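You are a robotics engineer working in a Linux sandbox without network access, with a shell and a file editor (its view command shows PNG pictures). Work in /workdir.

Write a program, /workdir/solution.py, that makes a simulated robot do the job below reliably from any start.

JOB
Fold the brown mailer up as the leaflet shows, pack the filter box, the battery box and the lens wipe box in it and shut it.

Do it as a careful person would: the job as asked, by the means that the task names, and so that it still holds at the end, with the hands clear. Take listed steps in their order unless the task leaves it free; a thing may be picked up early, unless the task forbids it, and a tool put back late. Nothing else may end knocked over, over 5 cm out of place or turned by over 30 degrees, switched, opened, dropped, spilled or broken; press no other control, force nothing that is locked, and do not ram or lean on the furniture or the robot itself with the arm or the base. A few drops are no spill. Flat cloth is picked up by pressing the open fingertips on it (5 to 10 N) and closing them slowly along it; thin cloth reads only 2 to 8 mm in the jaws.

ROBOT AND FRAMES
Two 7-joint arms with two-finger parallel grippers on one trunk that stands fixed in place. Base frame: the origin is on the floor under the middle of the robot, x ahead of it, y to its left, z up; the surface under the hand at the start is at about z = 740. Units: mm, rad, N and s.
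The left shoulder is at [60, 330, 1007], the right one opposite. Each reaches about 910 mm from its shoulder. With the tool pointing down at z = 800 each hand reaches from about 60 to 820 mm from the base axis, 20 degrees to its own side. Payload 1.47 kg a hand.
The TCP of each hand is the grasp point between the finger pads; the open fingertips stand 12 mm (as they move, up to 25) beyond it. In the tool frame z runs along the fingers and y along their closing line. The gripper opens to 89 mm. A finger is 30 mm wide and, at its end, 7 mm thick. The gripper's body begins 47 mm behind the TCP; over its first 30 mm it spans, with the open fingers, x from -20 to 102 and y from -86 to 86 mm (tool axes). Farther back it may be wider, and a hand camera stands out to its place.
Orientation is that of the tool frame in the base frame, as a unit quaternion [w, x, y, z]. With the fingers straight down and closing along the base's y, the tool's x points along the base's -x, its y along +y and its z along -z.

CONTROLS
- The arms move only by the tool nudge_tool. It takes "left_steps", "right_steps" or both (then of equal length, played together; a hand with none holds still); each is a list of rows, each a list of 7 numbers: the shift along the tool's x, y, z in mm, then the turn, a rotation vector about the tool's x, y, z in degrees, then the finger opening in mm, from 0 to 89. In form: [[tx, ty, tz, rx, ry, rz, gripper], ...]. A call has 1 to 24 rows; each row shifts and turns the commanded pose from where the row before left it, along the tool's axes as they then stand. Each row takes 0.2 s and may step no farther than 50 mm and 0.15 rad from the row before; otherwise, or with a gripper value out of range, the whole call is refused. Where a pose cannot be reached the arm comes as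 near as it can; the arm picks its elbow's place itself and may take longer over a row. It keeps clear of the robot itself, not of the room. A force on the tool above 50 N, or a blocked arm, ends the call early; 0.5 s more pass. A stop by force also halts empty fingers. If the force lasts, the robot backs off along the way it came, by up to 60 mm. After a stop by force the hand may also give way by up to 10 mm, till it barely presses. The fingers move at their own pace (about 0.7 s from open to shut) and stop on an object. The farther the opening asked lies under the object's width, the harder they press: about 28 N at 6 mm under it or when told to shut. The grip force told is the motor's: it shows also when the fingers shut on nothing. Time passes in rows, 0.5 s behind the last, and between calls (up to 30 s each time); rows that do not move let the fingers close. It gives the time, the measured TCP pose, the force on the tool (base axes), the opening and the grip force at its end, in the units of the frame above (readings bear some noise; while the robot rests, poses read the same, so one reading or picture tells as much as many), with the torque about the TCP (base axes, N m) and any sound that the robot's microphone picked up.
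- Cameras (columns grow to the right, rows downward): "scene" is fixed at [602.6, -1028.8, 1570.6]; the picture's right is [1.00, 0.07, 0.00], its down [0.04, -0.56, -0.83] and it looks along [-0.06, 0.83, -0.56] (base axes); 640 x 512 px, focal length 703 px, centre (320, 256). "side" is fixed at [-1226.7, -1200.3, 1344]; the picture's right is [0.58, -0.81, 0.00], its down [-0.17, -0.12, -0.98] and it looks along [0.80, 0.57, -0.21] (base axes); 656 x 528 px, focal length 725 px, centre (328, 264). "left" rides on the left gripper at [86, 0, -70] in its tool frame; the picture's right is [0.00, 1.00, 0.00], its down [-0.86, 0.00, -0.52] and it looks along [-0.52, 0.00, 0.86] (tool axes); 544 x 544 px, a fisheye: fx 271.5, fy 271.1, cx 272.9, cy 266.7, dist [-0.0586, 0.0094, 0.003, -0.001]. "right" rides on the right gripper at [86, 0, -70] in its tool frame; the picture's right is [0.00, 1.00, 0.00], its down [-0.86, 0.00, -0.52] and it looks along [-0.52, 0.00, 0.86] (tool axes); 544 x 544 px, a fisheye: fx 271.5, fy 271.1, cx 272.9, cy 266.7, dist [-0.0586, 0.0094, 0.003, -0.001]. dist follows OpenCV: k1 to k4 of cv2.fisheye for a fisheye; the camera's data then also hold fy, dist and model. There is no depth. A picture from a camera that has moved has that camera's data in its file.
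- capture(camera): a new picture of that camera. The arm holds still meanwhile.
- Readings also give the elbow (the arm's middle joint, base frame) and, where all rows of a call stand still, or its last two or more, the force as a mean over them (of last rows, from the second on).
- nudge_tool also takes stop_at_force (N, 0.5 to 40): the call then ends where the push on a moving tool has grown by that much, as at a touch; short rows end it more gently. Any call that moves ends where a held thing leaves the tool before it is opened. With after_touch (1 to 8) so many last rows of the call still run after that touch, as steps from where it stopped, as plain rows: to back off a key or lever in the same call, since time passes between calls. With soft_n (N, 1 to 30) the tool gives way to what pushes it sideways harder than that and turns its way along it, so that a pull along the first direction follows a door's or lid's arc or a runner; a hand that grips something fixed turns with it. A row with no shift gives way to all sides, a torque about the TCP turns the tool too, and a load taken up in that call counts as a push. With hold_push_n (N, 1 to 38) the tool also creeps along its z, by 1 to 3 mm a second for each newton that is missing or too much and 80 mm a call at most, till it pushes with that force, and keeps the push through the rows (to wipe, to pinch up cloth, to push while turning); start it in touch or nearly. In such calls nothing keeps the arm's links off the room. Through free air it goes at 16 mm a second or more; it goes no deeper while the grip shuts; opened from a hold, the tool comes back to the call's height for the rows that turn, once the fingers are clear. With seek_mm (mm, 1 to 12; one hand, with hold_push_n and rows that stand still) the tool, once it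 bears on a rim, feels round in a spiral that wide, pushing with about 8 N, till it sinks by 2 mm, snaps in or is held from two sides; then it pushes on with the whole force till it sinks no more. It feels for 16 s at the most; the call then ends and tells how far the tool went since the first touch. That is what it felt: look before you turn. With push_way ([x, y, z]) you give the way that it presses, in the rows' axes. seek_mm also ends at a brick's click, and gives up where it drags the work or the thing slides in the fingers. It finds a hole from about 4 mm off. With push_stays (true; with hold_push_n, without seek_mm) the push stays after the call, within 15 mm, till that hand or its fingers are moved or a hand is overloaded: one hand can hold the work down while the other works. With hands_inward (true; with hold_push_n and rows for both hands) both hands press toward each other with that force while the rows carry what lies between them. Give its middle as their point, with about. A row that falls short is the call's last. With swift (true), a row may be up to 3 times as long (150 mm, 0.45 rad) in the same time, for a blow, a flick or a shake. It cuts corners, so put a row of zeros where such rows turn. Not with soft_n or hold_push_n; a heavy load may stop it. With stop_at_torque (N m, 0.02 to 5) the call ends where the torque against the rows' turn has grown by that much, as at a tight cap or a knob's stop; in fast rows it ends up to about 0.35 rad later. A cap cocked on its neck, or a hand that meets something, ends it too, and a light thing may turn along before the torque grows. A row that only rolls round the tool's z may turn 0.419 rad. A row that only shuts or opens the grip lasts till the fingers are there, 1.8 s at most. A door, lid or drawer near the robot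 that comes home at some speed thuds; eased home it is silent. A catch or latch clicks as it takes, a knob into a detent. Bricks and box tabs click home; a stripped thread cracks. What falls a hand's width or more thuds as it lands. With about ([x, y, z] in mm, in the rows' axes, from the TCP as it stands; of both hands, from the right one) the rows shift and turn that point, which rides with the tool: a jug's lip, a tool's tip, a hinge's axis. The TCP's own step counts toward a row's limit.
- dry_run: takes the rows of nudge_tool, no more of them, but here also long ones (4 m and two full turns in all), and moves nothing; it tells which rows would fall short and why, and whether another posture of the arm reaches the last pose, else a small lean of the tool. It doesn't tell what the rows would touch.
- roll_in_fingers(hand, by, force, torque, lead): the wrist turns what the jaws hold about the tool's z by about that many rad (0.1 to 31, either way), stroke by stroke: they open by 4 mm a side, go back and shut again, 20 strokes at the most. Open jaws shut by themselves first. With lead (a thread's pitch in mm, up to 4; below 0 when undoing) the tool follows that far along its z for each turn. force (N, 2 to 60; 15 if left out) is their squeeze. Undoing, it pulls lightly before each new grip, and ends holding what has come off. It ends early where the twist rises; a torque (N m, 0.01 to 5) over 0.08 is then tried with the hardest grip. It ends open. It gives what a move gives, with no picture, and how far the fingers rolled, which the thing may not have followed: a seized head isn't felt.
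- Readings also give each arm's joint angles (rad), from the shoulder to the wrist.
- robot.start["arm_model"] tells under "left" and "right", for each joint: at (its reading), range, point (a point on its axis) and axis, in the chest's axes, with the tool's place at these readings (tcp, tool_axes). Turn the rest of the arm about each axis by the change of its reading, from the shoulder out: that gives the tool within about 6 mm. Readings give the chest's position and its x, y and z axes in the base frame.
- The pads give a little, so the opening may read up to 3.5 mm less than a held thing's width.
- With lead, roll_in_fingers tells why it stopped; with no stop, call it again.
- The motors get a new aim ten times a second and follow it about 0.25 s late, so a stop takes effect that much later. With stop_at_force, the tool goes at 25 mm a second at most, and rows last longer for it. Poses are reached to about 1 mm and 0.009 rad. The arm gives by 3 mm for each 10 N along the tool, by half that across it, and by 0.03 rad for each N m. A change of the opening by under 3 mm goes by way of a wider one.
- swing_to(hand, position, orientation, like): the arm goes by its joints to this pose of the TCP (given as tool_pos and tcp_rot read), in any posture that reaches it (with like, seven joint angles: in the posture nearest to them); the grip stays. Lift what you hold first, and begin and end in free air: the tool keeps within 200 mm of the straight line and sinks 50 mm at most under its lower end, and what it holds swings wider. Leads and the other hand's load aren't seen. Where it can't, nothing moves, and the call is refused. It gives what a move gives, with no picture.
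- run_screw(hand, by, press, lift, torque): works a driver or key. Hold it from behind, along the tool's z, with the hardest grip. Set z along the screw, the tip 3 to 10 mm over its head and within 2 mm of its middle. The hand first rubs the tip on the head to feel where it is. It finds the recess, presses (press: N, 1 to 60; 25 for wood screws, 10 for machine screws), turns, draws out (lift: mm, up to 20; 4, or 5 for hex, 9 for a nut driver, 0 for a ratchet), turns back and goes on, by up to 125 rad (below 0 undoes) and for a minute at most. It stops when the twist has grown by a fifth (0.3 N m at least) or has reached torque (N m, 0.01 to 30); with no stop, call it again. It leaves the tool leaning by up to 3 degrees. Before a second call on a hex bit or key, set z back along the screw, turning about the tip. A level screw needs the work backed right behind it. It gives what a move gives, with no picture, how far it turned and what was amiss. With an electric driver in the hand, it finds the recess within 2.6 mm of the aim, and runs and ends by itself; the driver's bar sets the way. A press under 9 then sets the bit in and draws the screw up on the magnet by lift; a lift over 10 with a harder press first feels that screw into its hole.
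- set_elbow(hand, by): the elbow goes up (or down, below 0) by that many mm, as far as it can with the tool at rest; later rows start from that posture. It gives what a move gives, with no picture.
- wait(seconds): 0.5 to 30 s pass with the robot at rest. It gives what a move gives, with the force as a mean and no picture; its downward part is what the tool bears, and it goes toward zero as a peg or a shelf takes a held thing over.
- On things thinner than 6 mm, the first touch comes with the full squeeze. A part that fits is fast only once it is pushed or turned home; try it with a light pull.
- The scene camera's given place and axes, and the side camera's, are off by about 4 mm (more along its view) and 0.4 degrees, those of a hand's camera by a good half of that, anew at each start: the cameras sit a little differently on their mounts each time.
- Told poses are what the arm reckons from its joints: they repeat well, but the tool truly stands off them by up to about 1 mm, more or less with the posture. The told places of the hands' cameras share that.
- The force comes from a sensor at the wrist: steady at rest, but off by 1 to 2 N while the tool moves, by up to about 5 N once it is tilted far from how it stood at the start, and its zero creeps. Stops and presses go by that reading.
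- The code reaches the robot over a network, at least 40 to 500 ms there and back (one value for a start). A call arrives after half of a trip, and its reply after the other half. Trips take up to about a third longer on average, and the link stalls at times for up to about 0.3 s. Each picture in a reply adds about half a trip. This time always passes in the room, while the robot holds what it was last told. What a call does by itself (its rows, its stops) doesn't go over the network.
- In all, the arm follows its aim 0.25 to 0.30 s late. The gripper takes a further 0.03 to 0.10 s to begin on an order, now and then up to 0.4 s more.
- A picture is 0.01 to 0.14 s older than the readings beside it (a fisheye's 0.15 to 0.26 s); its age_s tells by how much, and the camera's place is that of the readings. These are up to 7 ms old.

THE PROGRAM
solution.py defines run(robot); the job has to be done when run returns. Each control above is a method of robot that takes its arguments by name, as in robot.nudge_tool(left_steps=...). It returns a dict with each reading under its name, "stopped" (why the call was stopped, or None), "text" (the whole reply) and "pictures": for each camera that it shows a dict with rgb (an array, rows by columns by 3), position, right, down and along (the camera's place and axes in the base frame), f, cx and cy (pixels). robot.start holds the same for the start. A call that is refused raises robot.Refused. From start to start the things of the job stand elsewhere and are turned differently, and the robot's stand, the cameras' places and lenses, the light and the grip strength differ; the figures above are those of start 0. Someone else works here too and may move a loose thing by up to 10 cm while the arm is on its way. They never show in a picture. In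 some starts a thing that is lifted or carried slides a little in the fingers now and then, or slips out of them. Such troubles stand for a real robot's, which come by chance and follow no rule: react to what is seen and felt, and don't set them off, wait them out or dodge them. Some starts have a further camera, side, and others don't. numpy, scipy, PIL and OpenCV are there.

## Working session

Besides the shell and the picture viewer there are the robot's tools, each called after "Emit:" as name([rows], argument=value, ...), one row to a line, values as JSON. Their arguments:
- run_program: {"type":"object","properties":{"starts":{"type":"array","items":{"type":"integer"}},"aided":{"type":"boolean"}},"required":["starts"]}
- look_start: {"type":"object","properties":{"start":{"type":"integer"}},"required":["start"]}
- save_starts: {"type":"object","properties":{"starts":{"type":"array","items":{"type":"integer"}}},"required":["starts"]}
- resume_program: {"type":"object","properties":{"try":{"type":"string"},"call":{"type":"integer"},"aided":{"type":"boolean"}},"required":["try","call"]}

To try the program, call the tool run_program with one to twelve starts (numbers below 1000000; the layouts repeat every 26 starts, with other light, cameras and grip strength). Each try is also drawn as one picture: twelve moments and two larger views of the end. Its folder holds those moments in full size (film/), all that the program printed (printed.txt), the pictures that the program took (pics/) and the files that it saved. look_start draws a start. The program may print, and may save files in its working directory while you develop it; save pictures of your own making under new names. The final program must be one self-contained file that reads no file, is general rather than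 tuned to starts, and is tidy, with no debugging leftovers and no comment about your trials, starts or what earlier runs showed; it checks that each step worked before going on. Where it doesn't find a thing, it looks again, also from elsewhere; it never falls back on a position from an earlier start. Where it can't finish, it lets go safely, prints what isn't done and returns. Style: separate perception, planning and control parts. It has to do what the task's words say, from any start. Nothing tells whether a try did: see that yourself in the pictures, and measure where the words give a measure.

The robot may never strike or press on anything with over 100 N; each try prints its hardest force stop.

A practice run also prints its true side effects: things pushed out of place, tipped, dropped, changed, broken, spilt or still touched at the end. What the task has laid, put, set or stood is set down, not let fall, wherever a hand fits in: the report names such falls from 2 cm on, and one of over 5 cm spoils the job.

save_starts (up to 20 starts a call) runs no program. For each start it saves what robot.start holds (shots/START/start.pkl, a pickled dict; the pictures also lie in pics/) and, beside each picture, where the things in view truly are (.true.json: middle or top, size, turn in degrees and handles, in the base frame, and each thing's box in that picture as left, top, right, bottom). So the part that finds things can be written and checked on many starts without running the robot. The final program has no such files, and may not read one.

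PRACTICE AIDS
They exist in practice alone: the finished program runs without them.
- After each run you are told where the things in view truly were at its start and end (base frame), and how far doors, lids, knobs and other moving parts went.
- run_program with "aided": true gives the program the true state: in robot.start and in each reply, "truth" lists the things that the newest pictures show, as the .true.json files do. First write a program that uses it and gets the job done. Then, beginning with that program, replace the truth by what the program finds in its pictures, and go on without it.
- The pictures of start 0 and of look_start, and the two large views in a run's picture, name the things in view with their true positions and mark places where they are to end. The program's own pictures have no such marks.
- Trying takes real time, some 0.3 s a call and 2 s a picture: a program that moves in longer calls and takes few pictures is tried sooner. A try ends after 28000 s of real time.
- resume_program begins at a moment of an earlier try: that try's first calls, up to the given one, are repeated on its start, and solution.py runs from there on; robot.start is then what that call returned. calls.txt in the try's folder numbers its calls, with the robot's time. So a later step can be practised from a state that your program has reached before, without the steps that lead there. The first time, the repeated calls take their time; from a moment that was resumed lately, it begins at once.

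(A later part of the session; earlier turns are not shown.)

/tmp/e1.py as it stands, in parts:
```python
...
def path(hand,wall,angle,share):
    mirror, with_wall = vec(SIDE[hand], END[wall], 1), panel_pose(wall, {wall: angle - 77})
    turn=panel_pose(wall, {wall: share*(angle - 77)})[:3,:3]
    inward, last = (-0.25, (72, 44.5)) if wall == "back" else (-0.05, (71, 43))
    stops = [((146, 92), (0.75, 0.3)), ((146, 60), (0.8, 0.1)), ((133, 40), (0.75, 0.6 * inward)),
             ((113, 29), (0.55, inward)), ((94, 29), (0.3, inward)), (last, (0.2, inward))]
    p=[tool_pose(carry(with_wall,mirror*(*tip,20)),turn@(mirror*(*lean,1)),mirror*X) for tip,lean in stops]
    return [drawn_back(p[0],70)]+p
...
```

```bash
cd /workdir && cat > /tmp/mont3.py <<'EOF'
import sys,glob,os
import numpy as np, cv2
from PIL import Image,ImageDraw
ds=[]
for r in sys.argv[1:]: ds+=sorted(glob.glob(f'runs/{r}_start*'))
def score(p):
    a=np.array(Image.open(p).convert('RGB').crop((150,170,300,350)))
    h=cv2.cvtColor(a,cv2.COLOR_RGB2HSV)
    b=((h[...,0]>100)&(h[...,0]<125)&(h[...,1]>100)).sum()
    g=((h[...,0]>50)&(h[...,0]<90)&(h[...,1]>70)).sum()
    return min(b,g)
n=len(ds); cols=5; rows=(n+cols-1)//cols
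W=Image.new('RGB',(cols*320,rows*320)); E=Image.new('RGB',(cols*320,rows*320))
for i,d in enumerate(ds):
    ps=sorted(glob.glob(d+'/pics/*_right.png'))
    p=next((q for q in ps[::-1][:8] if score(q)>60),ps[-3])
    im=Image.open(p).crop((130,150,330,350)).resize((320,320))
    ImageDraw.Draw(im).text((4,4),d[-3:]+' '+os.path.basename(p),fill=(255,255,0))
    W.paste(im,(320*(i%cols),320*(i//cols)))
    im=Image.open(sorted(glob.glob(d+'/film/*'))[-1]); w,h=im.size
    im=im.crop(((w-h)//2,0,(w+h)//2,h)).resize((320,320))
    ImageDraw.Draw(im).text((4,4),d[-3:],fill=(255,255,0))
    E.paste(im,(320*(i%cols),320*(i//cols)))
W.save('/tmp/m_packed.png'); E.save('/tmp/m_end.png')
EOF
python3 /tmp/mont3.py 098 099; ls runs | tail -16
```

```text
097_start248
097_start249
098_start234
098_start235
098_start236
098_start237
098_start238
098_start239
098_start240
098_start241
098_start242
098_start243
098_start244
098_start245
099_start246
099_start247
```

View /tmp/m_packed.png

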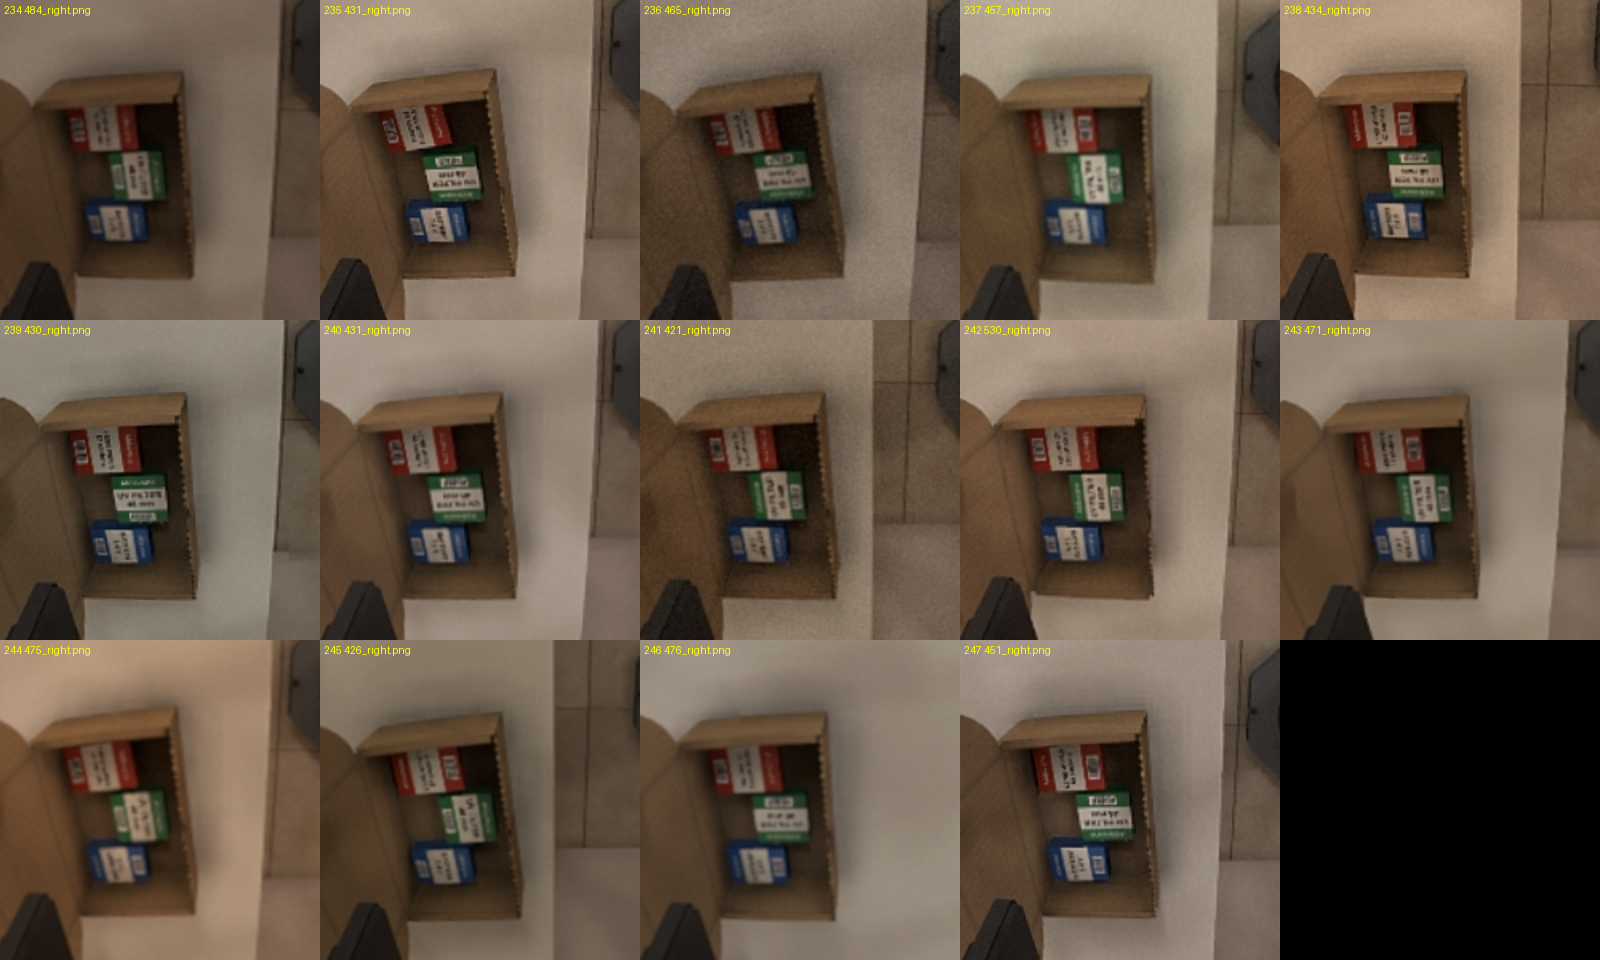

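View /tmp/m_end.png

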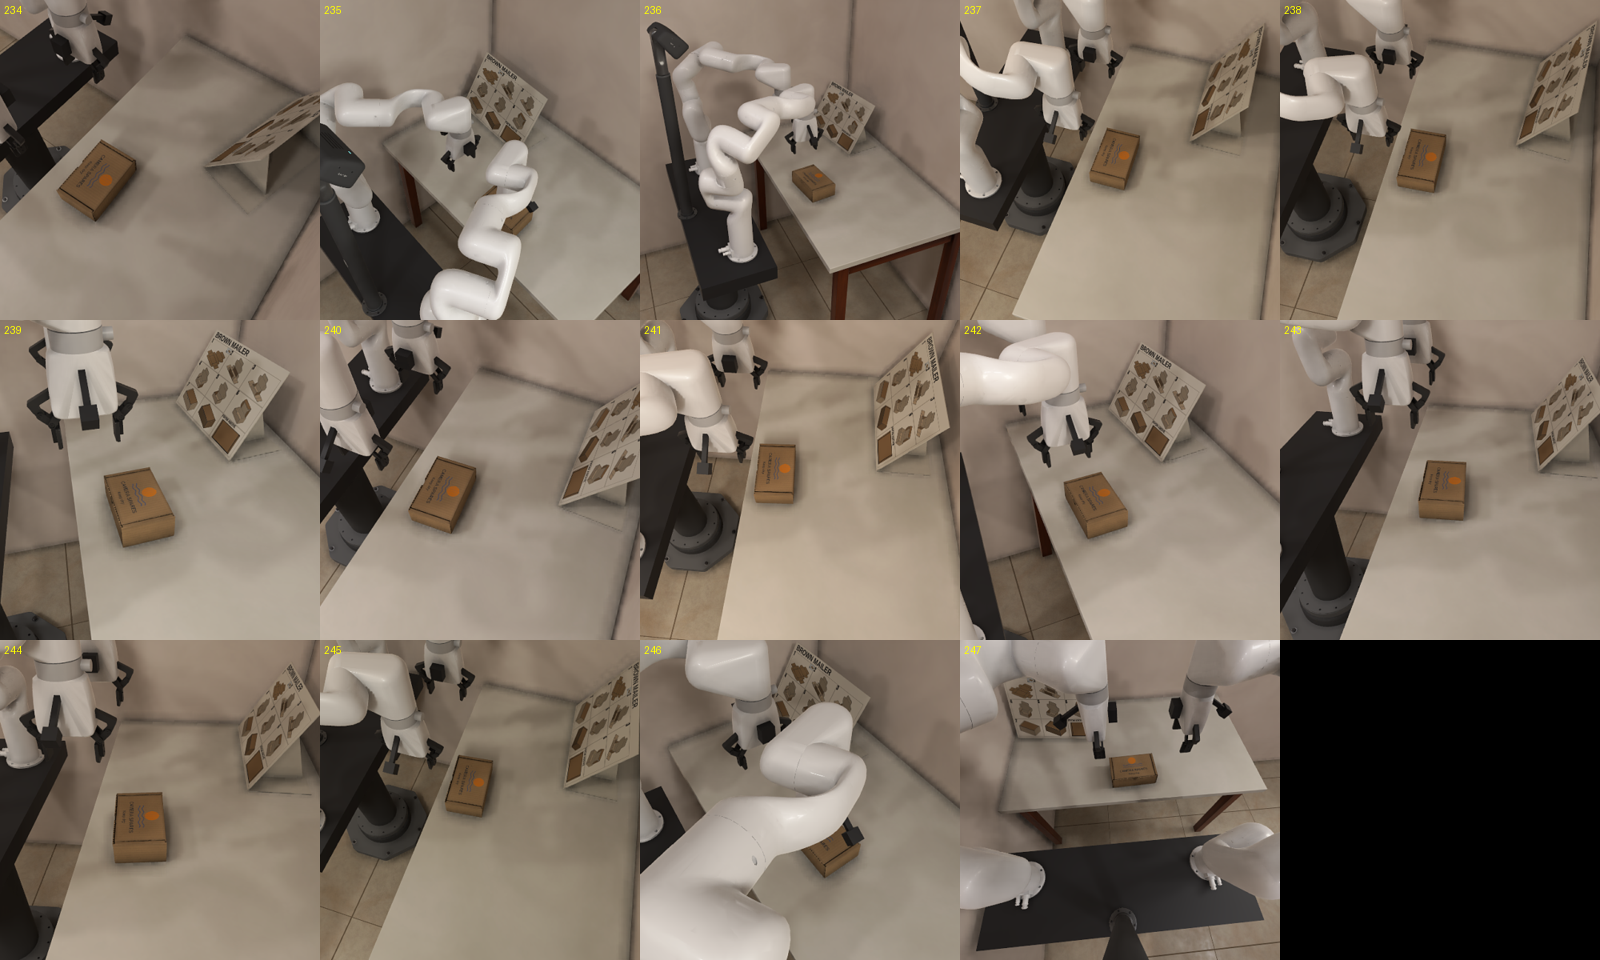

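```bash
cd /workdir && cmp solution.py /tmp/sol_094.py && echo "file unchanged"; for d in runs/097_* runs/098_* runs/099_*; do echo "$d: $(tr '\n' '|' < $d/printed.txt | cut -c1-260)"; done; grep -n "open(\|pickle\|np.load\|imread\|imwrite\|truth" solution.py; echo "--- thuds"; grep -il "thud" runs/09[789]_*/calls.txt
```

```text
file unchanged
runs/097_start224: Trying again: the lens wipe box has moved.|The mailer is folded, packed and shut.|
runs/097_start225: The mailer is folded, packed and shut.|
runs/097_start226: Trying again: a move was stopped: stopped in row 22 (right hand): the held thing left the tool; the commanded pose is now the measured one.|The mailer is folded, packed and shut.|
runs/097_start227: The mailer is folded, packed and shut.|
runs/097_start228: The mailer is folded, packed and shut.|
runs/097_start229: The mailer is folded, packed and shut.|
runs/097_start230: The mailer is folded, packed and shut.|
runs/097_start231: Trying again: a move was stopped: stopped in row 11 (right hand): the held thing left the tool; the commanded pose is now the measured one.|The mailer is folded, packed and shut.|
runs/097_start232: The mailer is folded, packed and shut.|
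runs/097_start233: The mailer is folded, packed and shut.|
runs/097_start248: The mailer is folded, packed and shut.|
runs/097_start249: Trying again: a move was stopped: stopped in row 17 (right hand): the held thing left the tool; the commanded pose is now the measured one.|The mailer is folded, packed and shut.|
runs/098_start234: The mailer is folded, packed and shut.|
runs/098_start235: The mailer is folded, packed and shut.|
runs/098_start236: The mailer is folded, packed and shut.|
runs/098_start237: Trying again: the battery box has moved.|Trying again: the battery box has moved.|The mailer is folded, packed and shut.|
runs/098_start238: The mailer is folded, packed and shut.|
runs/098_start239: The mailer is folded, packed and shut.|
runs/098_start240: The mailer is folded, packed and shut.|
runs/098_start241: The mailer is folded, packed and shut.|
runs/098_start242: The mailer is folded, packed and shut.|
runs/098_start243: Trying again: the lens wipe box has moved.|The mailer is folded, packed and shut.|
runs/098_start244: Trying again: the right hand did not get hold of the ear.|Trying again: the filter box has moved.|The mailer is folded, packed and shut.|
runs/098_start245: The mailer is folded, packed and shut.|
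runs/099_start246: Trying again: a move was stopped: stopped in row 14 (left hand): the held thing left the tool; the commanded pose is now the measured one.|Trying again: the filter box is not where it was.|The mailer is folded, packed and shut.|
runs/099_start247: Trying again: a move was stopped: stopped in row 13 (right hand): the held thing left the tool; the commanded pose is now the measured one.|The mailer is folded, packed and shut.|
--- thuds
```

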